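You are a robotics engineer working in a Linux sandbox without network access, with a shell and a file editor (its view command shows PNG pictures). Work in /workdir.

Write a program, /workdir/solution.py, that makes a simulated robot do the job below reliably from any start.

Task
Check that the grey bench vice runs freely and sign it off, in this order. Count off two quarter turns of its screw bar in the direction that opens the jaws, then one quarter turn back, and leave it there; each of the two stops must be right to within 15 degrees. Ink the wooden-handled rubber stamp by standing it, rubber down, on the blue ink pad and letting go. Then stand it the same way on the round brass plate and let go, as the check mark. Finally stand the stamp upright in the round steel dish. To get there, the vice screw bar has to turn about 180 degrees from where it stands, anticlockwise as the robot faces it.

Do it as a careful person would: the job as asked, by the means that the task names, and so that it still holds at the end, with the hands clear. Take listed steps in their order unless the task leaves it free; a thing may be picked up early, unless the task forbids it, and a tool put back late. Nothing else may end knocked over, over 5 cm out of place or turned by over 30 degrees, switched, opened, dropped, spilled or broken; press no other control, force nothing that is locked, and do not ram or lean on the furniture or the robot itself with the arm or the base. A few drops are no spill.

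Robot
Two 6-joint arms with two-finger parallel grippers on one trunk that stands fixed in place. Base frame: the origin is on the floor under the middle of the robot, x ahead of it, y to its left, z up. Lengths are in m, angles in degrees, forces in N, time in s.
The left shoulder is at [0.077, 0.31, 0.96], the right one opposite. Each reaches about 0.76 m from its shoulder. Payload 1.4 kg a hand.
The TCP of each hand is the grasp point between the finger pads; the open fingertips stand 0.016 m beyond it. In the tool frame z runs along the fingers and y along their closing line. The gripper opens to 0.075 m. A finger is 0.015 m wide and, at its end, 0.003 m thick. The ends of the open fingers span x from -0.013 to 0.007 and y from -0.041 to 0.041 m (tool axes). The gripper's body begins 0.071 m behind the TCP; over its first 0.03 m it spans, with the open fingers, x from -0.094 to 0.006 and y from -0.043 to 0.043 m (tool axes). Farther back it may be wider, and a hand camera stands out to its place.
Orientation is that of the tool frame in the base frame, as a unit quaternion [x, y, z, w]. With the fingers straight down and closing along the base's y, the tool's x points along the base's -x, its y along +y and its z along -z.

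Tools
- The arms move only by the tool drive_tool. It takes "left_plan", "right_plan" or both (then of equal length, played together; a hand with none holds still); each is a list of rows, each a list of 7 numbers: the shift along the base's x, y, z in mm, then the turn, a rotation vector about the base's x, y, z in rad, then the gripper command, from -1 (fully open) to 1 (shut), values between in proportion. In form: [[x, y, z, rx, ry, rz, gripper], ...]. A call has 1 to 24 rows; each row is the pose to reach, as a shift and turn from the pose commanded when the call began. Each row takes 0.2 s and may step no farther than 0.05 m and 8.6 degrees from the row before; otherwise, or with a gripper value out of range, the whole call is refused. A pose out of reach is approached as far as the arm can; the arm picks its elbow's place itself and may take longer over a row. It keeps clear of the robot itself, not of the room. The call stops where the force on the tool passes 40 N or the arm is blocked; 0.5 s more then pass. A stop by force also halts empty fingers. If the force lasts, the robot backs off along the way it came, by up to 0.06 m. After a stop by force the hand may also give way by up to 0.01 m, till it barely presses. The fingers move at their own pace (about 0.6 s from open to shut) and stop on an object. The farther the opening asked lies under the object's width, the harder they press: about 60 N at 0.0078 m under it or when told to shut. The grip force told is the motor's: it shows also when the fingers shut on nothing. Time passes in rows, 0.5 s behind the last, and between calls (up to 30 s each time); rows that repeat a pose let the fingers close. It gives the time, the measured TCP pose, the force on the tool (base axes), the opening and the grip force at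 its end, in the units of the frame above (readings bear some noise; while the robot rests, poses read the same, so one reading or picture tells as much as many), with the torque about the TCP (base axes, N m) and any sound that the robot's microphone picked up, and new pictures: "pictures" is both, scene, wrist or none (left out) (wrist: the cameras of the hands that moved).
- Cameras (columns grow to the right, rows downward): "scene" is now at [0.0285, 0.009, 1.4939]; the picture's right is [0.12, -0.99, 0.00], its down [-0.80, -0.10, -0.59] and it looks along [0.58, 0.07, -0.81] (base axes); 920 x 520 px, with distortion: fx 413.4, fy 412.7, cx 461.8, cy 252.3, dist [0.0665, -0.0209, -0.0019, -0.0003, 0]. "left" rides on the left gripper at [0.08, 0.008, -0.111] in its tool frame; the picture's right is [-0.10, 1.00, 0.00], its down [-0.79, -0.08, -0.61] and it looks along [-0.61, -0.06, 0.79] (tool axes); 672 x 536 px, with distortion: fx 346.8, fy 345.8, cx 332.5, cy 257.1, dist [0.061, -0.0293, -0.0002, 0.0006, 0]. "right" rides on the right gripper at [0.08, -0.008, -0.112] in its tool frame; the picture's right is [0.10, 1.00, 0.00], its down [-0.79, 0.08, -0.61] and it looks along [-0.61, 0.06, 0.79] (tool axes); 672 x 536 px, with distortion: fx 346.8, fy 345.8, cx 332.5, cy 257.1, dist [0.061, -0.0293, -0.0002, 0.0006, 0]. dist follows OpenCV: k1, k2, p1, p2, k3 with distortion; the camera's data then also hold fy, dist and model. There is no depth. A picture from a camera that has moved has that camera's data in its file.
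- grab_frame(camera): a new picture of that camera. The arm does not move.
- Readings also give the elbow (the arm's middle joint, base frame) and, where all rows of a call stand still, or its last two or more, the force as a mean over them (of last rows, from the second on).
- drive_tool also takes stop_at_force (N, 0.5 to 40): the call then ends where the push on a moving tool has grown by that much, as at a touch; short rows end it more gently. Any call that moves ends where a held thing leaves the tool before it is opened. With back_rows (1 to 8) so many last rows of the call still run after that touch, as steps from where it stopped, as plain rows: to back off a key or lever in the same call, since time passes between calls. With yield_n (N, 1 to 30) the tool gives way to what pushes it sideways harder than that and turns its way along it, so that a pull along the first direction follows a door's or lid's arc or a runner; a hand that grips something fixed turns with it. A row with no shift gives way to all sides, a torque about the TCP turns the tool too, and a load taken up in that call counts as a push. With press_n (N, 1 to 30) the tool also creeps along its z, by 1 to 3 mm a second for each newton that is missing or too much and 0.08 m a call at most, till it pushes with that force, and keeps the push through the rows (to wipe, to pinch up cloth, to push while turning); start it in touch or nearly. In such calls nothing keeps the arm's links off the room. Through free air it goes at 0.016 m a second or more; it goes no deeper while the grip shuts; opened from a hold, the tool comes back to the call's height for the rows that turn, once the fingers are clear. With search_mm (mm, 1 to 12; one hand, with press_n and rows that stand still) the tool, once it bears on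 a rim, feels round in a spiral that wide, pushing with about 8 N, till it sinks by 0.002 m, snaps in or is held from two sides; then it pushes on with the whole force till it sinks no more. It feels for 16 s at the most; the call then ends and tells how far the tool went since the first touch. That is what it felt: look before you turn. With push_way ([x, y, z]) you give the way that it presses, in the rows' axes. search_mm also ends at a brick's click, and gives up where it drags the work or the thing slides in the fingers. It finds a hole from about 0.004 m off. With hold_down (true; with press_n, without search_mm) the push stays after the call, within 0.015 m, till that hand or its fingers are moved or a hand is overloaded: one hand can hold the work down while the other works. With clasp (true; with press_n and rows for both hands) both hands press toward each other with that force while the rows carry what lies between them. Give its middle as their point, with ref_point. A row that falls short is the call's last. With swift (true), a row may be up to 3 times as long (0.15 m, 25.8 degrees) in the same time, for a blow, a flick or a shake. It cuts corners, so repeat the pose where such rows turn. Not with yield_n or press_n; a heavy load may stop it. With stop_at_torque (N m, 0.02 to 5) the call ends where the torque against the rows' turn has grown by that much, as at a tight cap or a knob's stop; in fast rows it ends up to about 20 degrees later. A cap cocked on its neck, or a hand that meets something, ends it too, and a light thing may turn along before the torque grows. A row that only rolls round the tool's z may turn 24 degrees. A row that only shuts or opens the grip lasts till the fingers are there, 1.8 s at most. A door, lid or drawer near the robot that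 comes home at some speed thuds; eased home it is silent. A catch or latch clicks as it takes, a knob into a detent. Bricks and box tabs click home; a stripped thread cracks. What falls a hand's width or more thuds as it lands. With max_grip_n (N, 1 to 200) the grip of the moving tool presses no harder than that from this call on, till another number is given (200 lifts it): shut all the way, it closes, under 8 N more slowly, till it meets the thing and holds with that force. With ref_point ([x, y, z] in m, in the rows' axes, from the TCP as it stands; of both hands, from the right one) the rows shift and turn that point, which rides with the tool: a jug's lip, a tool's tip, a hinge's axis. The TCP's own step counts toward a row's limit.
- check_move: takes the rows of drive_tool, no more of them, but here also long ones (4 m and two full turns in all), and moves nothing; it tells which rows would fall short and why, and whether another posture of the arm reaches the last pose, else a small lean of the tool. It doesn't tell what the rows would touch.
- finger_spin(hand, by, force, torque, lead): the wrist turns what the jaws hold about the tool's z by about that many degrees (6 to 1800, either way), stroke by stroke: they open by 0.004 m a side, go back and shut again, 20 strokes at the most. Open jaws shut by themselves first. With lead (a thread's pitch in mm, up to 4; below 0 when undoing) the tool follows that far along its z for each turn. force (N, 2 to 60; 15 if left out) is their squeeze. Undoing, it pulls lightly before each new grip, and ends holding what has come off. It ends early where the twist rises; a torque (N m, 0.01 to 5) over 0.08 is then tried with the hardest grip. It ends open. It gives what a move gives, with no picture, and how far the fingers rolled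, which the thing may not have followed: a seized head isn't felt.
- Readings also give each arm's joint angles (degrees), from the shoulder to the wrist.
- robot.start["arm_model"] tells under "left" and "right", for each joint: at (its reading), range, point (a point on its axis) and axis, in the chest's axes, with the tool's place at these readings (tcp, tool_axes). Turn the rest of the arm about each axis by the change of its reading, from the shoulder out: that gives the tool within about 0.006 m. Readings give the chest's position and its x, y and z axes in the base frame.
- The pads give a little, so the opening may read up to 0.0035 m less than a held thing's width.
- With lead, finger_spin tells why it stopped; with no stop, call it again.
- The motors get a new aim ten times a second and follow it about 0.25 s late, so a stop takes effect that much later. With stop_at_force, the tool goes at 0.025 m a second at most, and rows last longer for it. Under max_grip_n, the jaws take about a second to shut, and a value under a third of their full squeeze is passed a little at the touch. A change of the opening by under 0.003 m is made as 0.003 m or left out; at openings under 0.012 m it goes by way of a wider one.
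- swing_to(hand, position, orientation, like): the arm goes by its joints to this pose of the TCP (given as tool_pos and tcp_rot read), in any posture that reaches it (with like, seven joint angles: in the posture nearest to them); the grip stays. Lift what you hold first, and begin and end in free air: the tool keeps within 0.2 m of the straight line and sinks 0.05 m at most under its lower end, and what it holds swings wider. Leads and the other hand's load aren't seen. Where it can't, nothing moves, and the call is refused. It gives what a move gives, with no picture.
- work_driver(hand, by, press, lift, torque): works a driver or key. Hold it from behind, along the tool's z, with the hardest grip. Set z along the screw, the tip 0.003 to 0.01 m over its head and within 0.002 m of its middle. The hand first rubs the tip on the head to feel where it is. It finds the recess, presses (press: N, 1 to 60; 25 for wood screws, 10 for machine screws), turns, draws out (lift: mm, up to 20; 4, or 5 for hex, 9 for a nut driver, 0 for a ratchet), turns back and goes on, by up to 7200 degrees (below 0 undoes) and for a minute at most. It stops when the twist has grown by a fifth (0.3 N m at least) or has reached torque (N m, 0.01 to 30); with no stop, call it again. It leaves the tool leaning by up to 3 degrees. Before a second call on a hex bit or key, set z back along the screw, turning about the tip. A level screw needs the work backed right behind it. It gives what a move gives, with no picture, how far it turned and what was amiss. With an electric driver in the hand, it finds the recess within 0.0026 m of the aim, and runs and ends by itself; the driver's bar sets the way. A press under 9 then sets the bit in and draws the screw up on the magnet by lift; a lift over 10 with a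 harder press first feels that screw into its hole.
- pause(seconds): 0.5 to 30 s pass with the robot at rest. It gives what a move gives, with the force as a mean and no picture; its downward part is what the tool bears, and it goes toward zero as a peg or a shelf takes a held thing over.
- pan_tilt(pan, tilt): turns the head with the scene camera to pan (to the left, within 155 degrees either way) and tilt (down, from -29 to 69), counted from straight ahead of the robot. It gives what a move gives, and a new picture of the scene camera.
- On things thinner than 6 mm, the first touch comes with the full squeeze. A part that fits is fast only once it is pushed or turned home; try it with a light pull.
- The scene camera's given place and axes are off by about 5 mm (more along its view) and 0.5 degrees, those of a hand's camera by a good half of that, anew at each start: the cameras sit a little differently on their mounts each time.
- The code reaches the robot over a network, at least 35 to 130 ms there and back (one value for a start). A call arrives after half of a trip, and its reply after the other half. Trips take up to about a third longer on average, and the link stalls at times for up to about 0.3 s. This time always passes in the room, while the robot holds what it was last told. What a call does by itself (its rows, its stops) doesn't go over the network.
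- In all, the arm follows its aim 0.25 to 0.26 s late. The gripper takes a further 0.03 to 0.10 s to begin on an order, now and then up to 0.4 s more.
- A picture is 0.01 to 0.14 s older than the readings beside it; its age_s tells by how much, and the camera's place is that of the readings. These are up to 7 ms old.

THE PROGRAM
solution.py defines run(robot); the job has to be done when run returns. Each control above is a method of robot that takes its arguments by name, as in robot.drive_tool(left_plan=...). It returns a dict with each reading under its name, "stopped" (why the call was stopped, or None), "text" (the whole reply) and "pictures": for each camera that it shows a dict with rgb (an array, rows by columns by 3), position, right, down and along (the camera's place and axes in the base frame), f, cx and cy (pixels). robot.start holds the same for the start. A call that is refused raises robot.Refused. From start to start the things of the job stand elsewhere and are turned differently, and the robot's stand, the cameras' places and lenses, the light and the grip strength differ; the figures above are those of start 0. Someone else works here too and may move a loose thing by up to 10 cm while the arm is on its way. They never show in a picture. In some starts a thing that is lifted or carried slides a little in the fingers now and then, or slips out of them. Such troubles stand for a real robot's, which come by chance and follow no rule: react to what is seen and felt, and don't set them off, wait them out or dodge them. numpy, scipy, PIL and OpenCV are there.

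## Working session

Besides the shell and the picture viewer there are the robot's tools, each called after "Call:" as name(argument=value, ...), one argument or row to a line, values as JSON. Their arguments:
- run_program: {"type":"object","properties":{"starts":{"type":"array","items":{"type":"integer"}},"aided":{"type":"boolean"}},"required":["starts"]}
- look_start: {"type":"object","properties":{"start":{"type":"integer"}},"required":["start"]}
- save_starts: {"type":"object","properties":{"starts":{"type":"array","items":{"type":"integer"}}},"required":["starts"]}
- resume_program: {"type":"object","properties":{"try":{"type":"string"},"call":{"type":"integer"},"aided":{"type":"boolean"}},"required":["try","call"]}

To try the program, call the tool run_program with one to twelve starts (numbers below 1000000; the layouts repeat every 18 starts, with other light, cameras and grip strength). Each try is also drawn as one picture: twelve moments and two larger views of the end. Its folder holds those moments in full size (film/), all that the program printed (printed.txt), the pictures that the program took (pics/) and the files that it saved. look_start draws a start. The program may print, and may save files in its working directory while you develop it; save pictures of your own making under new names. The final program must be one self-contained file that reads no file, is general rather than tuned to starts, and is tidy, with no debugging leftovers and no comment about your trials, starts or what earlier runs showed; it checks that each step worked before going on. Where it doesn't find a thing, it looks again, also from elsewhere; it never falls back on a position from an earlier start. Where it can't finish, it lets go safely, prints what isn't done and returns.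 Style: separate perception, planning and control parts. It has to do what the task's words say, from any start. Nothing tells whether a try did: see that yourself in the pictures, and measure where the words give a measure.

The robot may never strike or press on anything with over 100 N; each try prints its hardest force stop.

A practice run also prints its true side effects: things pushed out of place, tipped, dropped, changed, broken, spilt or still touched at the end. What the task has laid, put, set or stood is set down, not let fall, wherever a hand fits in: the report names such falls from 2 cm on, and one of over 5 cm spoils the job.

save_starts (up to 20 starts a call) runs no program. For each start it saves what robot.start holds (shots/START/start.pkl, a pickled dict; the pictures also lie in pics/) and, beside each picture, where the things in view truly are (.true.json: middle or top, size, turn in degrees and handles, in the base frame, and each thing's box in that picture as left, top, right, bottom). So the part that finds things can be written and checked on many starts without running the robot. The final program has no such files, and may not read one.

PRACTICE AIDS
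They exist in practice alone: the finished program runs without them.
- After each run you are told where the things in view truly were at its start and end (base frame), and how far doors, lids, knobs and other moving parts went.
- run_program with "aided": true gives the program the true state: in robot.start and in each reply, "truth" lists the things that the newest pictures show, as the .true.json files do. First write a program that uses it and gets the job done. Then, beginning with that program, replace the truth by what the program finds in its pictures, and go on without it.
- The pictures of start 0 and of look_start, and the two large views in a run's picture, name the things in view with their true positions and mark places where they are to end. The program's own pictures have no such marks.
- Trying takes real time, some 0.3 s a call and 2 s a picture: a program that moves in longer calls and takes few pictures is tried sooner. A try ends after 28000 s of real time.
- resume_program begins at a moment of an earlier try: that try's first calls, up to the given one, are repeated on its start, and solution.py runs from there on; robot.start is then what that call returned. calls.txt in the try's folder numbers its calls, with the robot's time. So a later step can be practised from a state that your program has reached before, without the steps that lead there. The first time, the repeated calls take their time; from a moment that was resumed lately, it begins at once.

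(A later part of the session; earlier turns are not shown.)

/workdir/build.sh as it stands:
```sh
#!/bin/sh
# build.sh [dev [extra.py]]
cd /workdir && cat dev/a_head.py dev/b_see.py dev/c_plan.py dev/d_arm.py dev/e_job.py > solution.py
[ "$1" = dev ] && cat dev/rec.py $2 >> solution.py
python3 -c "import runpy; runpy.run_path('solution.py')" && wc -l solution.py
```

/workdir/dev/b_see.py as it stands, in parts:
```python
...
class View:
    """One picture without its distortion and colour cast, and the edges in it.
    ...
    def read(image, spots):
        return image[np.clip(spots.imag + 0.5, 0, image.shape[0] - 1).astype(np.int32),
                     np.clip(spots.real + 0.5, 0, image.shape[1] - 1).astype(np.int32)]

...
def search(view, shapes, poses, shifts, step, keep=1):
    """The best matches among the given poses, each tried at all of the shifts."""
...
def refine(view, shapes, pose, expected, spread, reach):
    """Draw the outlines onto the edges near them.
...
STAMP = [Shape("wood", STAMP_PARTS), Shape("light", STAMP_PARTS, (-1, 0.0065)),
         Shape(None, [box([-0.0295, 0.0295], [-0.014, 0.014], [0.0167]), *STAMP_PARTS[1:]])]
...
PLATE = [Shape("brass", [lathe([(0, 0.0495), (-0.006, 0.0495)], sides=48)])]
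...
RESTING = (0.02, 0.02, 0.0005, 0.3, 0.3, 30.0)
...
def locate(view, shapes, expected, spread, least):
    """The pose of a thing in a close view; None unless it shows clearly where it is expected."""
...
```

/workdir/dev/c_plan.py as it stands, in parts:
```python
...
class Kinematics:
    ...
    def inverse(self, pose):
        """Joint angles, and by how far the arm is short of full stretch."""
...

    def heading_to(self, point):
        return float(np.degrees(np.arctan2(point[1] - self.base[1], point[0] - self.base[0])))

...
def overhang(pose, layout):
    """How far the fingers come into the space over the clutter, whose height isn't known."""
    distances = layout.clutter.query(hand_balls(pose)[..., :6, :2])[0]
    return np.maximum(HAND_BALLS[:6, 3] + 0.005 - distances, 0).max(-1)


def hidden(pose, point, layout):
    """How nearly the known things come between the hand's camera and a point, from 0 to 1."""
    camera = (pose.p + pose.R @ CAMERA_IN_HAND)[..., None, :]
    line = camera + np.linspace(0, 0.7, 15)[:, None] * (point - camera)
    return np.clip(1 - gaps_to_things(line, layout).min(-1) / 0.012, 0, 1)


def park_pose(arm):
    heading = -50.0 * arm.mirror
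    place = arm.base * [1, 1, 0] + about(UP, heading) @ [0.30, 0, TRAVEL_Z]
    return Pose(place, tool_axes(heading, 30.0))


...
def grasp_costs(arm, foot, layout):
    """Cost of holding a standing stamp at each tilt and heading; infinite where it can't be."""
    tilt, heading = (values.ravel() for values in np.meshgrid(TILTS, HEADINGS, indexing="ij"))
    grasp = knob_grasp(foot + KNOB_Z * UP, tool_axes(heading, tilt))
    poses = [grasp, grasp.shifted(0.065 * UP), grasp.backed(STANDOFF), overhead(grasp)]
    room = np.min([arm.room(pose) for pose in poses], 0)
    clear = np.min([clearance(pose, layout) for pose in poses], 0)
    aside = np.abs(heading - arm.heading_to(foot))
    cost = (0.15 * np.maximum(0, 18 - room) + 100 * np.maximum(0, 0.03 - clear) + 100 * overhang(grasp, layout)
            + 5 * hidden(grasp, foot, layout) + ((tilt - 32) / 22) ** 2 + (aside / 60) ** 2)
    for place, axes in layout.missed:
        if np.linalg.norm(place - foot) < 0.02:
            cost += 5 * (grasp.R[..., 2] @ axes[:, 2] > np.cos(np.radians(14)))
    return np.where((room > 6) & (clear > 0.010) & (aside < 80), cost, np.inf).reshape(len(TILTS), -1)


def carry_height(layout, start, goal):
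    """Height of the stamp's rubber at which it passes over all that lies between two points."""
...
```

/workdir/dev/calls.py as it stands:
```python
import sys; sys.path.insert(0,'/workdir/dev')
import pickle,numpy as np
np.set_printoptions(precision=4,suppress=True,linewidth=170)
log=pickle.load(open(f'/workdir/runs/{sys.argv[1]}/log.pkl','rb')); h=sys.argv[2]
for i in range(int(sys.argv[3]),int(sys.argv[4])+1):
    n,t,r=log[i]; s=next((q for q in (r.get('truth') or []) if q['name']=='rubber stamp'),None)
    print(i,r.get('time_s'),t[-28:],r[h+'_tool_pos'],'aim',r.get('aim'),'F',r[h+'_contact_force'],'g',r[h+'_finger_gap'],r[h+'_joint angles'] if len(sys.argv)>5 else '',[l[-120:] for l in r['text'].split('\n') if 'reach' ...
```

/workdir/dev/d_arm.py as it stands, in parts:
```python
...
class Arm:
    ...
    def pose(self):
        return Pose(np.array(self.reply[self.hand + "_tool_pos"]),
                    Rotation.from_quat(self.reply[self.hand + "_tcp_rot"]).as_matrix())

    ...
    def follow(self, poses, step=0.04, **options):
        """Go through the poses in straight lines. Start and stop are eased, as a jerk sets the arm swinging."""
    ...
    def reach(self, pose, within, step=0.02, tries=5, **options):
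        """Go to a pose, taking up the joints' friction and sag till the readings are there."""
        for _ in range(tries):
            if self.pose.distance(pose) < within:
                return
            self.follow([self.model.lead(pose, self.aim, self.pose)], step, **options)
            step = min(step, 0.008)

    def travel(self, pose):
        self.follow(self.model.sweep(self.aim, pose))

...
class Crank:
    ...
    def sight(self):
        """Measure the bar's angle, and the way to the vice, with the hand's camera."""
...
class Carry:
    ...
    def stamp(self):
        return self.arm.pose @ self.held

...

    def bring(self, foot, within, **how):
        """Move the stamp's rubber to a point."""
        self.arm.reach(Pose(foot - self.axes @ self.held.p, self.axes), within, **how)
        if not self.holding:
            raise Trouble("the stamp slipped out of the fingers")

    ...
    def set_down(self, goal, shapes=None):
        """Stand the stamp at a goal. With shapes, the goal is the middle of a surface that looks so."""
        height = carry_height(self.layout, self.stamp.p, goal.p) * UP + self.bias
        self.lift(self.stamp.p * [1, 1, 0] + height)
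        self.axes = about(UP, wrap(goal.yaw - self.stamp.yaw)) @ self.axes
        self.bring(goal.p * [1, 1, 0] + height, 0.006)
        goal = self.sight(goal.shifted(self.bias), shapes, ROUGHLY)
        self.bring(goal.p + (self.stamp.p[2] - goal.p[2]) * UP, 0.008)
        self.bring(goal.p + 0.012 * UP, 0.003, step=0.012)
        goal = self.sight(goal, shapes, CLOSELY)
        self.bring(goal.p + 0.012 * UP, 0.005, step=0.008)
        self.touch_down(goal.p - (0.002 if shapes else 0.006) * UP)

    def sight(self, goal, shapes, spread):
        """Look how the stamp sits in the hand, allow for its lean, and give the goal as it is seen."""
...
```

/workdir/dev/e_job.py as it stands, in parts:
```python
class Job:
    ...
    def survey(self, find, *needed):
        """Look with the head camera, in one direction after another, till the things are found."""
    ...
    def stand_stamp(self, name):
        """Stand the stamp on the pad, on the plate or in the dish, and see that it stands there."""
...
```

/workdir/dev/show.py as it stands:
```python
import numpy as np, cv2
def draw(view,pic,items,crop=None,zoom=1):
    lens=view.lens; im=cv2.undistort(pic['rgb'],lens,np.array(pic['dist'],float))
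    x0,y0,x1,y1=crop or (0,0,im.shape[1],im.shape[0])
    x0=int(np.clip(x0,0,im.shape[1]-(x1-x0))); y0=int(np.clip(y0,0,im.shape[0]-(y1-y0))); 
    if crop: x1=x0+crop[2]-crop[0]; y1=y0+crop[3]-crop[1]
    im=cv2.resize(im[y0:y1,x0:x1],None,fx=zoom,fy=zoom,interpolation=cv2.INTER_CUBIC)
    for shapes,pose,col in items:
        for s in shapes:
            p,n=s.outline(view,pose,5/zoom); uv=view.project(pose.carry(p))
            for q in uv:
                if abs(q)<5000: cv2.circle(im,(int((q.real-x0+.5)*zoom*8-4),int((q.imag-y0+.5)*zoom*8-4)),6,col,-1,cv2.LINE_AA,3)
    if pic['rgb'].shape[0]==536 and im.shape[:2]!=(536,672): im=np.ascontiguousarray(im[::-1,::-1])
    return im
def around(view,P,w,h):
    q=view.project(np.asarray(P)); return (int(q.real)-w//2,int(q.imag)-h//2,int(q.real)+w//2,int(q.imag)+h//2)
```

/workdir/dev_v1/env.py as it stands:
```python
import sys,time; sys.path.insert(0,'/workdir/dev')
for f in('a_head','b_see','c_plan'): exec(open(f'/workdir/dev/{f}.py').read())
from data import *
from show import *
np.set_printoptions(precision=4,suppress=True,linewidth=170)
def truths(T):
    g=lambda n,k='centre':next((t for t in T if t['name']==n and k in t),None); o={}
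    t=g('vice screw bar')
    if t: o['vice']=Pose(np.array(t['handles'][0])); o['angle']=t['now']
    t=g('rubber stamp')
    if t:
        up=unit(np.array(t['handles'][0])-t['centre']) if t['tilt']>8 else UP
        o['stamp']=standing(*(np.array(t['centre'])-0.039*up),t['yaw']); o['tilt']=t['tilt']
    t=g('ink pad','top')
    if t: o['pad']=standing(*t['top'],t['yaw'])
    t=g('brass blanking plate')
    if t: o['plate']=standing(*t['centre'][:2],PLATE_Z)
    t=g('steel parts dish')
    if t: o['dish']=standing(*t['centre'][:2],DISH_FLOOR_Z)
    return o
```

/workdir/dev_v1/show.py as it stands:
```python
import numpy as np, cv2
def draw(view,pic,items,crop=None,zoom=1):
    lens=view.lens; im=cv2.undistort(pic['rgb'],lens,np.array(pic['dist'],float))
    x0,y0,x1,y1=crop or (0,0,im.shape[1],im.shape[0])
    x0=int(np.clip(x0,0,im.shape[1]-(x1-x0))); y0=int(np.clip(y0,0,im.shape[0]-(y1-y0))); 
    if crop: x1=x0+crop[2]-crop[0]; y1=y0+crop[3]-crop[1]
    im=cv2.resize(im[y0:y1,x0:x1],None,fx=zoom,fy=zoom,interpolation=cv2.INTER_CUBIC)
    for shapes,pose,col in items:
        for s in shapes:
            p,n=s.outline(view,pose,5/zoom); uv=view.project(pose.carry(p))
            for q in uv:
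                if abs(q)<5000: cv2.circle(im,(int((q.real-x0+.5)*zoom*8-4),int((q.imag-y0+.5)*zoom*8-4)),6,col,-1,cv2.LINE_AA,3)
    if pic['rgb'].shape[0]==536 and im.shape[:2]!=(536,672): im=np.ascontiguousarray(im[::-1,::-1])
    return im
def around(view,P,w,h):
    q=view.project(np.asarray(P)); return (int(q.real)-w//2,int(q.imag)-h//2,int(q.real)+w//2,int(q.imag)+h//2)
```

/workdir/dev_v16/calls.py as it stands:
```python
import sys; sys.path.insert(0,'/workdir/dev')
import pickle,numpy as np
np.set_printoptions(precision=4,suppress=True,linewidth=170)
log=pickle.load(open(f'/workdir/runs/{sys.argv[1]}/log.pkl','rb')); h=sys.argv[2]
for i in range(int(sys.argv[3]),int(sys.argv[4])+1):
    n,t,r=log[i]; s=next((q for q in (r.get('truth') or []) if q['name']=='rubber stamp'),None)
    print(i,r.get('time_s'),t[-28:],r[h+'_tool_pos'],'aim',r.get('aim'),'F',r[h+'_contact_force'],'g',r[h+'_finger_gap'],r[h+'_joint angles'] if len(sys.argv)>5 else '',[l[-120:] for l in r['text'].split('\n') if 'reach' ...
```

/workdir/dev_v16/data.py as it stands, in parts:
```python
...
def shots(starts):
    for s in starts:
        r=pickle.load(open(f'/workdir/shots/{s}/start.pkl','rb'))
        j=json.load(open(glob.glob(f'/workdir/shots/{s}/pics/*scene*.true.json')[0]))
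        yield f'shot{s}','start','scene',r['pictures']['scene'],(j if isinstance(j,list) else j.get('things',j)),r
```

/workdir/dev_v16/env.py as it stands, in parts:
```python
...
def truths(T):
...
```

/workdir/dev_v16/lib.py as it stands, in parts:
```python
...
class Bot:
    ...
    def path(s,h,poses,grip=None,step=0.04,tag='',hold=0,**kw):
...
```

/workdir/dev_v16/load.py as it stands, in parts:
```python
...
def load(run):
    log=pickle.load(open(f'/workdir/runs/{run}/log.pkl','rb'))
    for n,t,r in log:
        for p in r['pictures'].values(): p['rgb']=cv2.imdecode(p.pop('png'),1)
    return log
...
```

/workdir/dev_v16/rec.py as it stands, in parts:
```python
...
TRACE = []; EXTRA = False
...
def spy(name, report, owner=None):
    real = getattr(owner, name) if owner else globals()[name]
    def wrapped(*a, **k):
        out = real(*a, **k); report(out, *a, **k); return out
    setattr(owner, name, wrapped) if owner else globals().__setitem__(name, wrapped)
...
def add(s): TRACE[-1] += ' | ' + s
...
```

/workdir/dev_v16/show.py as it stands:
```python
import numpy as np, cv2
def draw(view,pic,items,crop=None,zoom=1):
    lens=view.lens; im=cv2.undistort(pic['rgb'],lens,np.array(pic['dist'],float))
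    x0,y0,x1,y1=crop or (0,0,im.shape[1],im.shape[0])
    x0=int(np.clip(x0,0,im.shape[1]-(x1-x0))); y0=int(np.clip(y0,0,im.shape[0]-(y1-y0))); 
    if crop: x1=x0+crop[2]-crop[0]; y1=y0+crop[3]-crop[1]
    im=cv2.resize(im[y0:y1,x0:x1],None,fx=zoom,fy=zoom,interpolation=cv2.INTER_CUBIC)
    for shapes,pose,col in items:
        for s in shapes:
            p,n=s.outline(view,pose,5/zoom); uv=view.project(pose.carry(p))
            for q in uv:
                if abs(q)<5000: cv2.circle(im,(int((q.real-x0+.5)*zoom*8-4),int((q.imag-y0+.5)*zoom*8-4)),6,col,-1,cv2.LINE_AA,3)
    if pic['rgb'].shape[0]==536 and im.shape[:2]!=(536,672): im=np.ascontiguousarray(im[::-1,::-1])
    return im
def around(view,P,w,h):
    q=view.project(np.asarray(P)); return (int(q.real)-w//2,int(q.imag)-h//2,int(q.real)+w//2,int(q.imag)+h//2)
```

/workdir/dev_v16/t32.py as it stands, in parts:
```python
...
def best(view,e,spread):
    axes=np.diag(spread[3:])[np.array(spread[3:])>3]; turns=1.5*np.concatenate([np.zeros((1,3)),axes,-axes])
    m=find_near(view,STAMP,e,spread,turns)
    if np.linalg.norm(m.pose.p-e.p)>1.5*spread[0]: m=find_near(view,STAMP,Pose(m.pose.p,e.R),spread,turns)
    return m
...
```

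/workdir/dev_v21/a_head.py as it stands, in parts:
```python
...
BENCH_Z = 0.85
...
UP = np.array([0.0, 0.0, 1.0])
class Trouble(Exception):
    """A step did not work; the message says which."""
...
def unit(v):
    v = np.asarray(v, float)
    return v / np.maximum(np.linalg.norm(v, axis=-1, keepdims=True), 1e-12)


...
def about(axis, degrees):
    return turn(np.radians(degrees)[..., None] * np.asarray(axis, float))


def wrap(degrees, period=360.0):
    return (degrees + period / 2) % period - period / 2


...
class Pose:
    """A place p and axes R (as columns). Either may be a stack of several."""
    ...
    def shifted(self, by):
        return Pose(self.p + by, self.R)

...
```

```bash
cd /workdir && python3 dev/calls.py 029_start23 right 36 52 q | cut -c1-230; python3 dev/calls.py 029_start5 right 36 52 q | cut -c1-230;  grep -A8 -m1 'stand_stamp' runs/029_start5/trace.txt | cut -c1-250; grep -n "HAND_BALLS\|overhang" dev/*.py | grep -v "^dev/c_plan" | head
```

```text
36 112.1 nd_stamp.carry_stamp.pick_up [0.7082, -0.1252, 0.8884] aim [0.7084, -0.1275, 0.8818] F [-0.5, -0.1, 1.1] g 0.0751 [17.1, 60.5, 0.0, 50.0, 14.4, 99.9, 7.2] []
37 113.3 carry_stamp.pick_up.reach [0.709, -0.1275, 0.8821] aim [0.7084, -0.1298, 0.8752] F [-14.2, -4.1, 0.4] g 0.0751 [16.8, 61.3, 0.0, 49.4, 14.8, 99.6, 6.7] []
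38 114.5 pick_up.seen.look [0.7091, -0.1278, 0.8824] aim [0.7084, -0.1298, 0.8752] F [-7.1, -1.8, -0.9] g 0.0751 [16.8, 61.3, 0.0, 49.4, 14.8, 99.6, 6.7] []
39 118.7 carry_stamp.pick_up.reach [0.7192, -0.1246, 0.8852] aim [0.7195, -0.1262, 0.8799] F [-13.7, -3.6, -0.9] g 0.0751 [16.8, 66.0, 0.0, 39.5, 20.3, 99.6, 6.7] []
40 119.9 carry_stamp.pick_up.reach [0.7217, -0.1235, 0.8878] aim [0.7205, -0.1256, 0.8818] F [-2.2, -0.5, -0.3] g 0.0751 [16.8, 67.3, 0.0, 36.3, 22.0, 99.6, 6.7] []
41 121.7 ry_stamp.pick_up.set_fingers [0.7212, -0.1233, 0.8877] aim [0.7205, -0.1256, 0.8818] F [-0.9, -0.5, 1.1] g 0.0286 [16.9, 67.0, 0.0, 36.9, 21.6, 99.6, 6.8] []
42 124.2 lift.bring.reach [0.7127, -0.1263, 0.8913] aim [0.7208, -0.1255, 0.9238] F [10.1, 2.3, -2.4] g 0.0286 [16.8, 73.0, 0.0, 21.2, 36.1, 99.7, 6.8] []
43 125.6 lift.bring.reach [0.7248, -0.1228, 0.9626] aim [0.7242, -0.124, 0.9496] F [-4.2, -1.8, 1.3] g 0.0286 [16.8, 69.0, 0.0, 18.2, 34.8, 99.8, 7.0] []
44 131.0 set_down.bring.reach [0.5744, 0.0952, 0.9204] aim None F [-11.0, -9.5, -2.1] g 0.0286 [38.5, 52.8, 0.0, 55.9, 17.7, 94.3, 2.4] []
45 132.6 set_down.bring.reach [0.5436, 0.1421, 0.9184] aim [0.5432, 0.1469, 0.9177] F [-6.4, -6.0, -1.4] g 0.0286 [43.0, 55.1, 0.0, 51.9, 19.5, 92.5, 1.7] []
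46 133.9 set_down.bring.reach [0.5417, 0.148, 0.9221] aim [0.5421, 0.1524, 0.9291] F [5.1, 4.2, -0.1] g 0.0286 [43.5, 55.2, 0.0, 51.2, 19.4, 92.5, 1.7] []
47 135.1 set_down.bring.reach [0.5435, 0.148, 0.9256] aim [0.543, 0.152, 0.9368] F [10.2, 9.6, 0.9] g 0.0286 [43.3, 55.2, 0.0, 50.8, 19.4, 92.2, 1.7] []
48 136.4 set_down.sight.look [0.5428, 0.1489, 0.9255] aim [0.543, 0.152, 0.9368] F [4.2, 3.9, -0.6] g 0.0286 [43.4, 55.2, 0.0, 50.8, 19.4, 92.3, 1.7] []
49 139.3 set_down.bring.reach [0.5411, 0.1482, 0.9058] aim [0.5413, 0.1512, 0.9093] F [2.3, 1.8, 0.2] g 0.0286 [43.5, 54.8, 0.0, 56.5, 13.7, 92.3, 1.7] []
50 140.7 set_down.bring.reach [0.5406, 0.1482, 0.9001] aim [0.5406, 0.1504, 0.9009] F [2.2, 0.7, 0.8] g 0.0286 [43.5, 54.6, 0.0, 58.2, 11.8, 92.3, 1.7] []
51 141.8 set_down.sight.look [0.5405, 0.1482, 0.9] aim [0.5406, 0.1504, 0.9009] F [1.3, 2.2, 0.3] g 0.0286 [43.5, 54.6, 0.0, 58.2, 11.8, 92.3, 1.7] []
52 144.4 touch_down.bring.reach [0.5406, 0.1492, 0.8886] aim [0.5406, 0.15, 0.8808] F [1.3, 0.5, 2.2] g 0.0286 [43.6, 55.2, 0.0, 60.2, 8.7, 92.6, 1.7] []
36 108.2 pick_up.seen.look [0.6397, -0.1264, 0.9393] aim [0.6432, -0.1273, 0.9364] F [-4.9, -0.1, 0.4] g 0.0749 [18.4, 37.0, 0.0, 83.6, -0.3, 97.4, 3.9] []
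37 112.4 nd_stamp.carry_stamp.pick_up [0.7107, -0.1194, 0.8846] aim [0.712, -0.1215, 0.8786] F [-7.6, -1.9, -0.1] g 0.0749 [16.8, 57.5, 0.0, 60.4, 1.3, 96.0, 3.6] []
38 113.8 carry_stamp.pick_up.reach [0.7127, -0.1212, 0.8793] aim [0.7131, -0.1236, 0.8727] F [-7.7, -2.1, 0.1] g 0.0749 [16.5, 59.0, 0.0, 58.1, 3.2, 95.6, 3.2] []
39 115.0 pick_up.seen.look [0.7128, -0.1212, 0.8793] aim [0.7131, -0.1236, 0.8727] F [-7.4, -2.1, -1.0] g 0.0749 [16.5, 59.0, 0.0, 58.1, 3.2, 95.6, 3.2] []
40 118.5 carry_stamp.pick_up.reach [0.7229, -0.119, 0.8842] aim [0.7228, -0.1215, 0.8777] F [-7.3, -1.4, 0.1] g 0.0749 [16.4, 62.1, 0.0, 50.9, 7.3, 95.6, 3.2] []
41 120.2 ry_stamp.pick_up.set_fingers [0.7229, -0.1192, 0.8846] aim [0.7228, -0.1215, 0.8777] F [-1.0, 0.4, 1.5] g 0.0281 [16.4, 62.3, 0.0, 50.2, 8.1, 95.6, 3.1] []
42 121.8 lift.bring.reach [0.7181, -0.1208, 0.8954] aim [0.723, -0.1216, 0.9198] F [1.5, 0.7, -2.8] g 0.0281 [16.4, 62.3, 0.0, 45.8, 15.0, 95.5, 3.1] []
43 123.3 lift.bring.reach [0.7235, -0.1206, 0.9334] aim [0.7263, -0.1207, 0.9514] F [-3.2, -0.4, -1.7] g 0.0281 [16.3, 59.9, 0.0, 44.3, 15.4, 95.6, 3.1] []
44 127.9 set_down.bring.reach [0.5558, 0.1481, 0.945] aim [0.5561, 0.15, 0.9443] F [-10.7, -9.0, -2.1] g 0.0281 [40.3, 52.0, 0.0, 57.4, 9.2, 81.3, -4.7] []
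45 129.5 set_down.bring.reach [0.5539, 0.1486, 0.9317] aim [0.5536, 0.1507, 0.926] F [-0.4, 0.5, 1.3] g 0.0281 [40.3, 53.2, 0.0, 57.3, 9.4, 80.9, -5.3] []
46 130.7 set_down.sight.look [0.5539, 0.1486, 0.9314] aim [0.5536, 0.1507, 0.926] F [-2.2, -0.3, 1.5] g 0.0281 [40.3, 53.2, 0.0, 57.3, 9.4, 80.9, -5.3] []
47 132.8 set_down.bring.reach [0.5533, 0.1483, 0.897] aim [0.5532, 0.1503, 0.8906] F [-1.6, -1.6, 2.0] g 0.0281 [40.4, 55.2, 0.0, 60.8, 4.6, 81.0, -5.4] []
48 134.0 set_down.sight.look [0.5532, 0.1484, 0.8966] aim [0.5532, 0.1503, 0.8906] F [0.0, -1.5, 1.1] g 0.0281 [40.4, 55.3, 0.0, 60.8, 4.6, 81.0, -5.4] []
49 136.7 touch_down.bring.reach [0.5559, 0.1511, 0.8866] aim [0.5536, 0.1499, 0.8712] F [-1.6, -2.2, 3.2] g 0.0281 [40.4, 56.2, 0.0, 62.6, 0.5, 81.0, -5.3] []
50 138.1 touch_down.bring.reach [0.5575, 0.1516, 0.8869] aim [0.5514, 0.1469, 0.8619] F [2.0, 0.9, 4.2] g 0.0281 [40.4, 56.1, 0.0, 63.4, -1.3, 81.0, -5.3] []
51 139.5 touch_down.bring.reach [0.5573, 0.1519, 0.8864] aim [0.5475, 0.1432, 0.8526] F [0.3, 0.1, 2.5] g 0.0281 [40.4, 56.3, 0.0, 63.0, -0.7, 81.1, -5.2] []
52 141.3 _down.touch_down.set_fingers [0.5496, 0.1445, 0.8629] aim [0.5475, 0.1432, 0.8526] F [-4.1, -2.4, -0.1] g 0.0749 [40.3, 57.1, 0.0, 64.2, 0.9, 81.0, -5.1] []
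#32 t95.1 stand_stamp.survey TRUE [0.699, -0.118, 0.889] yaw 160.0 tilt 0 z 0.85 | pad 0.90 0.659,0.099 y-2 | plate 0.93 0.575,-0.025 | dish 0.79 0.545,-0.272 | stamp 0.89 0.689,-0.116 y162
  plan right tilt 60 head 10 to 0.548,0.140 yaw -158 final False
#36 t108.2 pick_up.seen.look TRUE [0.699, -0.118, 0.889] yaw 160.0 tilt 0 z 0.85 | stamp 0.74 d[4,-6,-22] r[-1,3,0] | stamp 0.73 d[1,0,-1] r[-1,3,0]
#39 t115.0 pick_up.seen.look TRUE [0.699, -0.118, 0.889] yaw 160.0 tilt 0 z 0.85 | stamp 0.70 d[6,1,6] r[-1,3,1] | stamp 0.71 d[3,1,0] r[-1,2,0] | gap 28.1 | miss[-4,-1,-31] | miss[1,-1,7]
#46 t130.7 set_down.sight.look TRUE [0.536, 0.146, 0.934] yaw -160.0 tilt 2 z 0.894 | stamp 0.68 d[0,0,1] r[0,-1,0]
#48 t134.0 set_down.sight.look TRUE [0.536, 0.146, 0.9] yaw -160.0 tilt 2 z 0.86 | stamp 0.70 d[0,0,1] r[0,0,0] | miss[3,4,9]
#56 t153.4 stand_stamp.survey TRUE [0.54, 0.149, 0.889] yaw -159.0 tilt 0 z 0.85 | pad 0.90 0.659,0.099 y177 | plate 0.93 0.576,-0.026 | dish 0.79 0.545,-0.272 | stamp 0.91 0.533,0.145 y21
  plan left tilt 55 head 20 to 0.659,0.099 yaw -4 final True
#59 t163.2 pick_up.seen.look TRUE [0.54, 0.149, 0.889] yaw -159.0 tilt 0 z 0.85 | stamp 0.71 d[1,4,-1] r[1,0,0]
dev/old_aided_solution.py:192:HAND_BALLS = np.array([
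dev/old_aided_solution.py:209:    balls = pose.p[..., None, :] + np.einsum("...ij,kj->...ki", pose.R, HAND_BALLS[:, :3])
dev/old_aided_solution.py:223:    return (np.min(gaps, 0) - HAND_BALLS[:, 3]).min(-1)
```

```bash
cd /workdir && cat > dev/t60.py <<'P'
import glob,pickle,sys,numpy as np,os,re
R={}
for d in sorted(sum((glob.glob(f'/workdir/runs/{a}*') for a in sys.argv[1:]),[])):
    if not os.path.exists(d+'/log.pkl'): continue
    log=pickle.load(open(d+'/log.pkl','rb')); s=int(d.split('start')[1]); best=(999,)
    for i,(n,t,r) in enumerate(log):
        if n=='drive_tool' and re.search('pick_up|set_down|bring|withdraw',t):
            for h in('left','right'):
                q=r[h+'_joint angles'][3]
                if q<best[0]: best=(q,h[0],t.split('.')[0][:4])
    R.setdefault(s%18,[]).append(f'{s}:{best[0]:.0f}{best[1]}')
for k in sorted(R): print(k,' '.join(R[k]))
P
python3 dev/t60.py 015 016 017 021 029; cat dev/t29.py
```

```text
0 108:51r 306:55r 18:59r
1 109:61r 307:65r 1:65r
2 110:53r 128:52r 308:54r 20:51r 38:38r 56:28r 2:56r 20:54r 308:54r
3 111:60r 309:68r 3:74r
4 202:55r 310:56r 310:57r
5 131:46l 203:45r 311:52r 23:18r 5:40r
6 204:52r 6:54r
7 205:58r 7:56r
10 100:53r 10:53r
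11 101:68r 11:57r 11:62r
12 102:57r 120:55l 300:48r
13 103:60r 301:62r 13:64r
14 104:48r 122:46r 302:46r
15 105:66r 303:59r 15:54r
16 106:70r 304:67r 16:66r
17 107:54r 305:47r
exec(open('dev/env.py').read())
for name,tag,c,p,T,r in shots(range(18)):
    if int(name[4:])%2!=int(sys.argv[1]): continue
    tr=truths(T); M={h:Kinematics(r,h) for h in('left','right')}; v=View(p)
    L=Layout(**{k:tr[k] for k in('vice','stamp','pad','plate','dish')})
    corner=L.vice.p[:2]+BENCH_CORNER; area=((corner[0],WORK_AREA[0][1]),(WORK_AREA[1][0],corner[1])); v.hide([L.stamp.carry(q) for q in STAMP_HULL])
    L.bare,L.clutter=map_bench(v,area,[L.pad,L.plate,L.dish,L.vice.shifted([.11,0,0])]); out=f'{name:7s}'
    for n in('pad','plate','dish'):
        for k in range(4):
            t0=time.time(); X=plan_transfer(M,L,getattr(L,n),n=='pad'); m=M[X.hand]; h=carry_height(L,L.stamp.p,X.goal.p)
            a=knob_grasp(L.stamp.p*[1,1,0]+(h+KNOB_Z)*UP,X.axes); b=knob_grasp(X.goal.p*[1,1,0]+(h+KNOB_Z)*UP,about(UP,X.goal.yaw-L.stamp.yaw)@X.axes)
            way=[a.toward(b,s/12) for s in range(13)]; g=knob_grasp(L.stamp.p+KNOB_Z*UP,X.axes); e=knob_grasp(X.goal.p+KNOB_Z*UP,b.R)
            sw=m.sweep(park_pose(m),overhead(g))+m.sweep(overhead(e),park_pose(m))
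            hd=lambda R:np.degrees(np.arctan2(R[1,2],R[0,2]))
            out+=f" | {X.hand[0]}{'' if X.final else '*%.2f'%np.linalg.norm(X.goal.p-L.stamp.p)} t{np.degrees(np.arccos(-X.axes[2,2])):.0f} h{hd(a.R):.0f}>{hd(b.R):.0f} z{1000*h:.0f} r{min(m.room(q) for q in way):.0f} c{1000*min(clearance(q,L) for q in way+[g,e]+sw):.0f}"+(f" {time.time()-t0:.0f}s" if time.time()-t0>1 else '')
            L.stamp=X.goal
            if X.final: break
    print(out,flush=True)
```

```bash
cd /workdir && python3 - <<'P'
s=open('dev/c_plan.py').read()
s=s.replace('''    aside = np.abs(heading - arm.heading_to(foot))
    cost = (0.15 * np.maximum(0, 18 - room) + 100 * np.maximum(0, 0.03 - clear) + 100 * overhang(grasp, layout)
            + 5 * hidden(grasp, foot, layout) + ((tilt - 32) / 22) ** 2 + (aside / 60) ** 2)
''','''    aside = np.abs(heading - arm.heading_to(foot))
    stretch = np.maximum(0, 0.06 - arm.inverse(grasp)[1])
    cost = (0.15 * np.maximum(0, 18 - room) + 100 * np.maximum(0, 0.03 - clear) + 100 * overhang(grasp, layout)
            + 5 * hidden(grasp, foot, layout) + ((tilt - 32) / 22) ** 2 + (aside / 60) ** 2 + (stretch / 0.015) ** 2)
''')
open('dev/c_plan.py','w').write(s)
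s=open('dev/t29.py').read()
s=s.replace("z{1000*h:.0f} r{","z{1000*h:.0f} s{1000*m.inverse(g)[1]:.0f},{1000*m.inverse(e)[1]:.0f} r{")
s=s.replace("    corner=L.vice","    dx=float(sys.argv[2]) if len(sys.argv)>2 else 0\n    corner=L.vice").replace("    for n in('pad','plate','dish'):\n","    for k in('vice','stamp','pad','plate','dish'): setattr(L,k,getattr(L,k).shifted([dx,0,0]))\n    for n in('pad','plate','dish'):\n")
open('dev/t29.py','w').write(s)
P
export OMP_NUM_THREADS=1; (python3 dev/t29.py 0 > /tmp/p0 & python3 dev/t29.py 1 > /tmp/p1; wait); cat /tmp/p0 /tmp/p1 | sed 's/ z[0-9]*//g'
```

```text
shot0   | r t55 h-15>60 s59,65 r23 c16 | r t50 h30>25 s61,167 r26 c36 | r t35 h5>5 s107,84 r27 c24
shot2   | r*0.06 t50 h25>-20 s47,76 r17 c24 1s | r t45 h40>25 s76,69 r29 c30 | r t45 h30>30 s71,174 r30 c30 | r t35 h15>10 s133,70 r21 c24
shot4   | r t50 h25>10 s61,93 r23 c36 | r t40 h25>25 s64,122 r27 c29 | r t40 h10>-10 s121,63 r18 c24
shot6   | r t55 h15>45 s64,119 r26 c24 | r t40 h35>30 s63,96 r26 c29 | r t40 h10>-10 s96,54 r14 c24
shot8   | r t40 h-10>55 s67,141 r25 c34 | r t35 h25>25 s126,184 r55 c29 | r t35 h10>-5 s184,66 r19 c24
shot10  | r t50 h20>35 s47,101 r17 c27 | r t40 h45>35 s61,161 r25 c31 | r t30 h15>10 s121,141 r41 c24
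shot12  | r*0.08 t50 h15>-5 s93,63 r24 c22 | r t55 h55>25 s70,43 r17 c23 | l t50 h0>-45 s73,57 r23 c36 | r t30 h10>5 s108,151 r37 c24
shot14  | r*0.19 t60 h35>-10 s51,87 r20 c11 | l t55 h20>-15 s107,61 r26 c24 | l t55 h-15>-30 s61,104 r26 c27 | r t30 h20>15 s89,67 r19 c24
shot16  | r t40 h10>40 s76,91 r30 c30 | r t35 h30>30 s70,156 r29 c29 | r t35 h15>15 s155,169 r50 c24
shot1   | r t45 h10>35 s79,70 r30 c35 | r t45 h25>25 s69,195 r29 c35 | r t30 h10>0 s134,154 r42 c24
shot3   | r t40 h5>75 s63,67 r23 c34 | r t35 h60>30 s66,145 r27 c30 | r t35 h10>-0 s146,158 r49 c24
shot5   | r*0.30 t60 h10>45 s42,50 r16 c12 2s | l t55 h10>-10 s150,50 r21 c19 2s | l t55 h-20>-25 s52,76 r22 c27 | r t45 h20>10 s63,153 r18 c24
shot7   | r t50 h45>-15 s57,108 r21 c28 | r t35 h30>30 s118,129 r52 c29 | r t35 h10>5 s129,127 r47 c24
shot9   | r t35 h-10>15 s101,76 r32 c29 | r t35 h25>25 s79,194 r34 c34 | r t30 h5>0 s174,127 r42 c24
shot11  | r t45 h15>40 s95,75 r32 c35 | r t45 h30>30 s74,159 r32 c30 | r t35 h15>0 s118,97 r33 c24
shot13  | r t45 h15>25 s58,103 r22 c29 | r t35 h30>30 s65,118 r27 c29 | r t35 h15>10 s118,149 r42 c24
shot15  | r t45 h20>45 s51,74 r18 c21 | r t45 h25>25 s76,180 r33 c30 | r t35 h10>5 s138,134 r49 c24
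shot17  | r t50 h50>-15 s53,96 r19 c29 | r t30 h30>30 s88,155 r38 c30 | r t35 h10>5 s174,83 r27 c24
```

```bash
cd /workdir && cat dev/t46.py dev/t46.sh; cat dev/mkset.py
```

```text
# usage: t46.py part variant   true and false scores of the colour detectors on head pictures
exec(open('/workdir/dev/env.py').read())
if len(sys.argv)>2: exec(open(sys.argv[2]).read())
R=[]
for n,p,P in heads(sys.argv[1]):
    corner=P['vice'].p[:2]+BENCH_CORNER; area=((corner[0],WORK_AREA[0][1]),(WORK_AREA[1][0],corner[1])); row={}
    for k in('stamp','plate'):
        v=View(p)
        if k=='stamp': f=lambda:find_on_bench(v,STAMP[:1],[standing(0,0,PLATE_Z,y) for y in np.arange(0,180,15.)],area,.004)
        else: f=lambda:find_on_bench(v,SURFACES[k][0],[standing(0,0,SURFACES[k][1],y) for y in SURFACES[k][2]],area,.005)
        m=f(); q=rest_on(v,m.pose,[P[s] for s in SURFACES]) if k=='stamp' else m.pose
        e=1000*np.linalg.norm(q.p-P[k].p); a=abs(wrap(q.yaw-P[k].yaw,180))*(k=='stamp')
        v.hide([P[k].carry(part) for part in (STAMP_HULL if k=='stamp' else [lathe([(0.003,.06),(-.01,.06)])])]); 
        row[k]=(m.score,e,a,f().score)
    R.append((n,row))
pickle.dump(R,open(f'/tmp/r{sys.argv[1]}.pkl','wb'))
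cd /workdir; export OMP_NUM_THREADS=1; python3 dev/t46.py 0 $1 & python3 dev/t46.py 1 $1; wait
python3 - <<'P'
import pickle,numpy as np
R=pickle.load(open('/tmp/r0.pkl','rb'))+pickle.load(open('/tmp/r1.pkl','rb'))
for k in R[0][1]:
  for shot in (False,True):
    X=[(n,r[k]) for n,r in R if n.startswith('shot')==shot]; A=np.array([x for n,x in X])
    print(k,'shots' if shot else 'runs','true',np.percentile(A[:,0],[0,2,5,20,50]).round(2),'false',np.percentile(A[:,3],[50,95,100]).round(2),'err',np.percentile(A[:,1],[50,95]).round(1),'yaw',np.percentile(A[:,2],[50,95]).round(1))
    print('   low',' '.join(f'{n}:{x[0]:.2f}' for n,x in sorted(X,key=lambda t:t[1][0])[:7]),'| wrong',' '.join(f'{n}:{x[1]:.0f}mm{x[2]:.0f}°' for n,x in X if x[1]>10 or x[2]>12)[:300])
P
# data set of head pictures with reference poses (fitted near the truth or the logged result)
exec(open('/workdir/dev/env.py').read())
import re
out=[]
def fit(v,shapes,pose):
    return locate(v,shapes,pose,(0.008,0.008,0.0005,.3,.3,4.0),0.0) or pose
for d in sorted(glob.glob('/workdir/runs/01[3-7]*')):
    run=os.path.basename(d); log=load(run); last=None
    L={int(l.split()[0][1:]):l for l in open(d+'/trace.txt') if l.startswith('#')}
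    vl=[l for l in L.values() if 'work_vice.survey' in l][-1]; m=max(re.findall(r'vice (\d\.\d+) ([-\d.]+),([-\d.]+)',vl)); vice=standing(float(m[1]),float(m[2]),HUB_Z)
    for i,(n,t,r) in enumerate(log):
        if n!='pan_tilt' or 'stand_stamp' not in t: continue
        f={k:(float(s),float(x),float(y),float(a or 0)) for k,s,x,y,a in re.findall(r'(pad|plate|dish|stamp) (\d\.\d+) ([-\d.]+),([-\d.]+)(?: y(-?\d+))?',L[i])}
        P={k:standing(f[k][1],f[k][2],z,f[k][3]) for k,z in(('pad',PAD_Z),('plate',PLATE_Z),('dish',DISH_FLOOR_Z),('stamp',PLATE_Z))}
        p=r['pictures']['scene']
        if run.endswith('304') and i>=106: P['stamp']=Pose(P['dish'].p+[.003,.002,0],about(UP,111.))
        else: P['stamp']=rest_on(View(p),P['stamp'],[P[k] for k in SURFACES])
        if last is not None and np.linalg.norm(last-P['stamp'].p)<.008 and i-li==1 and not run.endswith(('304','307')): continue
        last,li=P['stamp'].p,i; P['vice']=vice
        out.append((f'{run[9:]}#{i}',{**p,'rgb':cv2.imencode('.png',p['rgb'])[1]},{k:(q.p,q.R) for k,q in P.items()}))
for name,tag,c,p,T,r in shots(list(range(18))+list(range(400,460))):
    tr=truths(T); v=View(p); P={k:tr[k] for k in('vice','stamp','pad','plate','dish') if k in tr}
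    if len(P)<5: print('skip',name); continue
    sh=fit(v,PAD,P['pad']).p-P['pad'].p
    P={k:q.shifted(sh*[1,1,0]) for k,q in P.items()}
    out.append((name,{**p,'rgb':cv2.imencode('.png',p['rgb'])[1]},{k:(q.p,q.R) for k,q in P.items()}))
pickle.dump(out,open('/workdir/dev/heads.pkl','wb')); print(len(out))
```

```bash
cd /workdir && cat > dev/t61.py <<'P'
exec(open('/workdir/dev/env.py').read())
R=[]
for name,tag,c,p,T,r in shots(list(range(18))+list(range(400,430))):
    tr=truths(T); v=View(p)
    if len(tr)<7: continue
    f=lambda sh,q:locate(v,sh,q,(0.009,0.009,0.0005,.3,.3,4.0),0.0)
    a=f(PLATE,tr['plate']); 
    if a is None: continue
    sh=(a.p-tr['plate'].p)*[1,1,0]; e=tr['stamp'].shifted(sh)
    m1=refine(v,STAMP[:1],e,e,RESTING,.004); m2=refine(v,STAMP,m1.pose,m1.pose,RESTING,.003)
    R.append([*(1000*sh[:2]),*(1000*(m1.pose.p-e.p)[:2]),wrap(m1.pose.yaw-e.yaw,180),*(1000*(m2.pose.p-e.p)[:2]),wrap(m2.pose.yaw-e.yaw,180)])
R=np.array(R); print(len(R)); print(R.mean(0).round(1)); print(R.std(0).round(1)); print(np.abs(R).max(0).round(1))
P
python3 dev/t61.py
```

```text
48
[-0.1  1.6  0.8 -0.  -0.2  0.9 -0.  -0.2]
[5.6 4.7 2.2 1.3 1.1 2.4 1.4 1.4]
[14.5 11.2  6.5  3.7  2.7  6.4  3.9  3.3]
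```

```bash
cd /workdir && python3 - <<'P'
s=open('dev/c_plan.py').read()
s=s.replace("grasp.shifted(0.065 * UP)","grasp.shifted(0.08 * UP)")
s=s.replace('''    def heading_to(self''','''    def drawn_in(self, pose):
        """The pose, moved toward the shoulder if the arm would be stretched so far that it swings widely."""
        return pose.shifted(np.clip(0.04 - self.inverse(pose)[1], 0, 0.05) * unit((self.base - pose.p) * [1, 1, 0]))

    def heading_to(self''')
open('dev/c_plan.py','w').write(s)
s=open('dev/d_arm.py').read()
a=s.index('    def bring('); b=s.index('        goal = self.sight(goal.shifted')
s=s[:a]+'''    def tool_for(self, foot):
        """The tool's pose that has the stamp's rubber at a point."""
        if not self.holding:
            raise Trouble("the stamp slipped out of the fingers")
        return Pose(foot - self.axes @ self.held.p, self.axes)

    def bring(self, foot, within, **how):
        self.arm.reach(self.tool_for(foot), within, **how)

    def hoist(self, foot):
        """Take the stamp over a point, aiming so high that the arm's sag can't lower it on the way."""
        for sag in (0.02, 0.035):
            self.arm.follow([self.arm.model.drawn_in(self.tool_for(foot + sag * UP))], step=0.02)
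            if self.stamp.p[2] > foot[2] - 0.008:
                return
        raise Trouble("the stamp doesn't come up high enough")

    def set_down(self, goal, shapes=None):
        """Stand the stamp at a goal. With shapes, the goal is the middle of a surface that looks so."""
        height = carry_height(self.layout, self.stamp.p, goal.p) * UP + self.bias
        self.hoist(self.stamp.p * [1, 1, 0] + height)
        self.axes = about(UP, wrap(goal.yaw - self.stamp.yaw)) @ self.axes
        self.hoist(goal.p * [1, 1, 0] + height)
        self.bring(goal.p * [1, 1, 0] + height, 0.006)
'''+s[b:]
open('dev/d_arm.py','w').write(s)
P
sed -n '/^class Carry/,$p' dev/d_arm.py | sed -n '40,100p'
cat > dev/x_stamp.py <<'P'

# harness: no vice work; a picture (for its truth) at the end of each hoist
def _hoist(o, c, foot):
    r = c.arm.robot.grab_frame(camera=c.arm.hand); s = next((q for q in r['truth'] if q['name'].startswith('rubber')), None)
    TRACE.pop(); add(f"H want{1000 * (foot[2] - c.bias[2] - BENCH_Z):.0f} read{1000 * (c.stamp.p[2] - c.bias[2] - BENCH_Z):.0f} true{1000 * (s['centre'][2] - 0.889):.0f} q{c.arm.reply[c.arm.hand + '_joint angles'][3]:.0f}")
spy('hoist', _hoist, Carry)
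def real_run(robot):
    job = Job(robot)
    for arm in job.arms.values():
        arm.follow([arm.aim.shifted(0.10 * UP)]); arm.travel(park_pose(arm.model))
    job.survey(survey_vice, 'vice')
    for name in ('pad', 'plate', 'dish'): job.stand_stamp(name)
P
./build.sh dev dev/x_stamp.py; export OMP_NUM_THREADS=1; (python3 dev/t29.py 0 0.02 > /tmp/p0 & python3 dev/t29.py 1 0.02 > /tmp/p1; wait); cat /tmp/p0 /tmp/p1 | sed 's/ z[0-9]*//g' | grep -E '\*|t60|Err|Trou'
```

```text
        self.origin, self.held = stamp.shifted(-self.bias), arm.pose.inverse() @ stamp
        if not self.holding:
            raise Trouble("the fingers missed the knob")

    def tool_for(self, foot):
        """The tool's pose that has the stamp's rubber at a point."""
        if not self.holding:
            raise Trouble("the stamp slipped out of the fingers")
        return Pose(foot - self.axes @ self.held.p, self.axes)

    def bring(self, foot, within, **how):
        self.arm.reach(self.tool_for(foot), within, **how)

    def hoist(self, foot):
        """Take the stamp over a point, aiming so high that the arm's sag can't lower it on the way."""
        for sag in (0.02, 0.035):
            self.arm.follow([self.arm.model.drawn_in(self.tool_for(foot + sag * UP))], step=0.02)
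            if self.stamp.p[2] > foot[2] - 0.008:
                return
        raise Trouble("the stamp doesn't come up high enough")

    def set_down(self, goal, shapes=None):
        """Stand the stamp at a goal. With shapes, the goal is the middle of a surface that looks so."""
        height = carry_height(self.layout, self.stamp.p, goal.p) * UP + self.bias
        self.hoist(self.stamp.p * [1, 1, 0] + height)
        self.axes = about(UP, wrap(goal.yaw - self.stamp.yaw)) @ self.axes
        self.hoist(goal.p * [1, 1, 0] + height)
        self.bring(goal.p * [1, 1, 0] + height, 0.006)
        goal = self.sight(goal.shifted(self.bias), shapes, ROUGHLY)
        self.bring(goal.p + (self.stamp.p[2] - goal.p[2]) * UP, 0.008)
        self.bring(goal.p + 0.012 * UP, 0.003, step=0.012)
        goal = self.sight(goal, shapes, CLOSELY)
        self.bring(goal.p + 0.012 * UP, 0.005, step=0.008)
        self.touch_down(goal.p - (0.002 if shapes else 0.006) * UP)

    def sight(self, goal, shapes, spread):
        """Look how the stamp sits in the hand, allow for its lean, and give the goal as it is seen."""
        view = self.arm.look()
        for how in (CLOSELY, LOOSELY):
            stamp = locate(view, STAMP, self.stamp, how, 0.40)
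            if stamp is not None:
                self.held = self.arm.pose.inverse() @ stamp
                break
        if shapes:
            view.hide([self.stamp.carry(part) for part in STAMP_HULL])
            goal = locate(view, shapes, goal, spread, 0.5)
            if goal is None:
                raise Trouble("the place for the stamp isn't where it was")
        lean = np.cross(self.axes @ self.held.R[:, 2], goal.R[:, 2])
        if np.linalg.norm(lean) > np.radians(7):
            self.axes = turn(lean) @ self.axes
        return goal

    def touch_down(self, foot):
        """Lower the stamp till it bears on what is under it, and let go."""
        with suppress(Trouble):
            self.bring(foot, 0.0015, step=0.006, tries=3)
        self.held = None
        self.arm.set_fingers(FULL_GAP)


1225 solution.py
shot2   | r*0.06 t55 h25>-20 s46,74 r17 c13 1s | r t50 h35>20 s81,71 r31 c28 | r t50 h30>30 s75,177 r33 c31 | r t40 h15>5 s137,73 r23 c24
shot12  | r*0.08 t50 h-15>50 s55,61 r20 c22 | r t60 h-15>45 s78,43 r18 c12 | l t55 h0>-40 s74,61 r25 c27 | r t30 h10>5 s91,134 r29 c24Traceback (most recent call last):
  File "/workdir/dev/t29.py", line 12, in <module>
    t0=time.time(); X=plan_transfer(M,L,getattr(L,n),n=='pad'); m=M[X.hand]; h=carry_height(L,L.stamp.p,X.goal.p)
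                      ~~~~~~~~~~~~~^^^^^^^^^^^^^^^^^^^^^^^^^^^
  File "<string>", line 267, in plan_transfer
Trouble: no hand can take the stamp there
Traceback (most recent call last):
  File "/workdir/dev/t29.py", line 12, in <module>
    t0=time.time(); X=plan_transfer(M,L,getattr(L,n),n=='pad'); m=M[X.hand]; h=carry_height(L,L.stamp.p,X.goal.p)
                      ~~~~~~~~~~~~~^^^^^^^^^^^^^^^^^^^^^^^^^^^
  File "<string>", line 267, in plan_transfer
Trouble: no hand can take the stamp there
```

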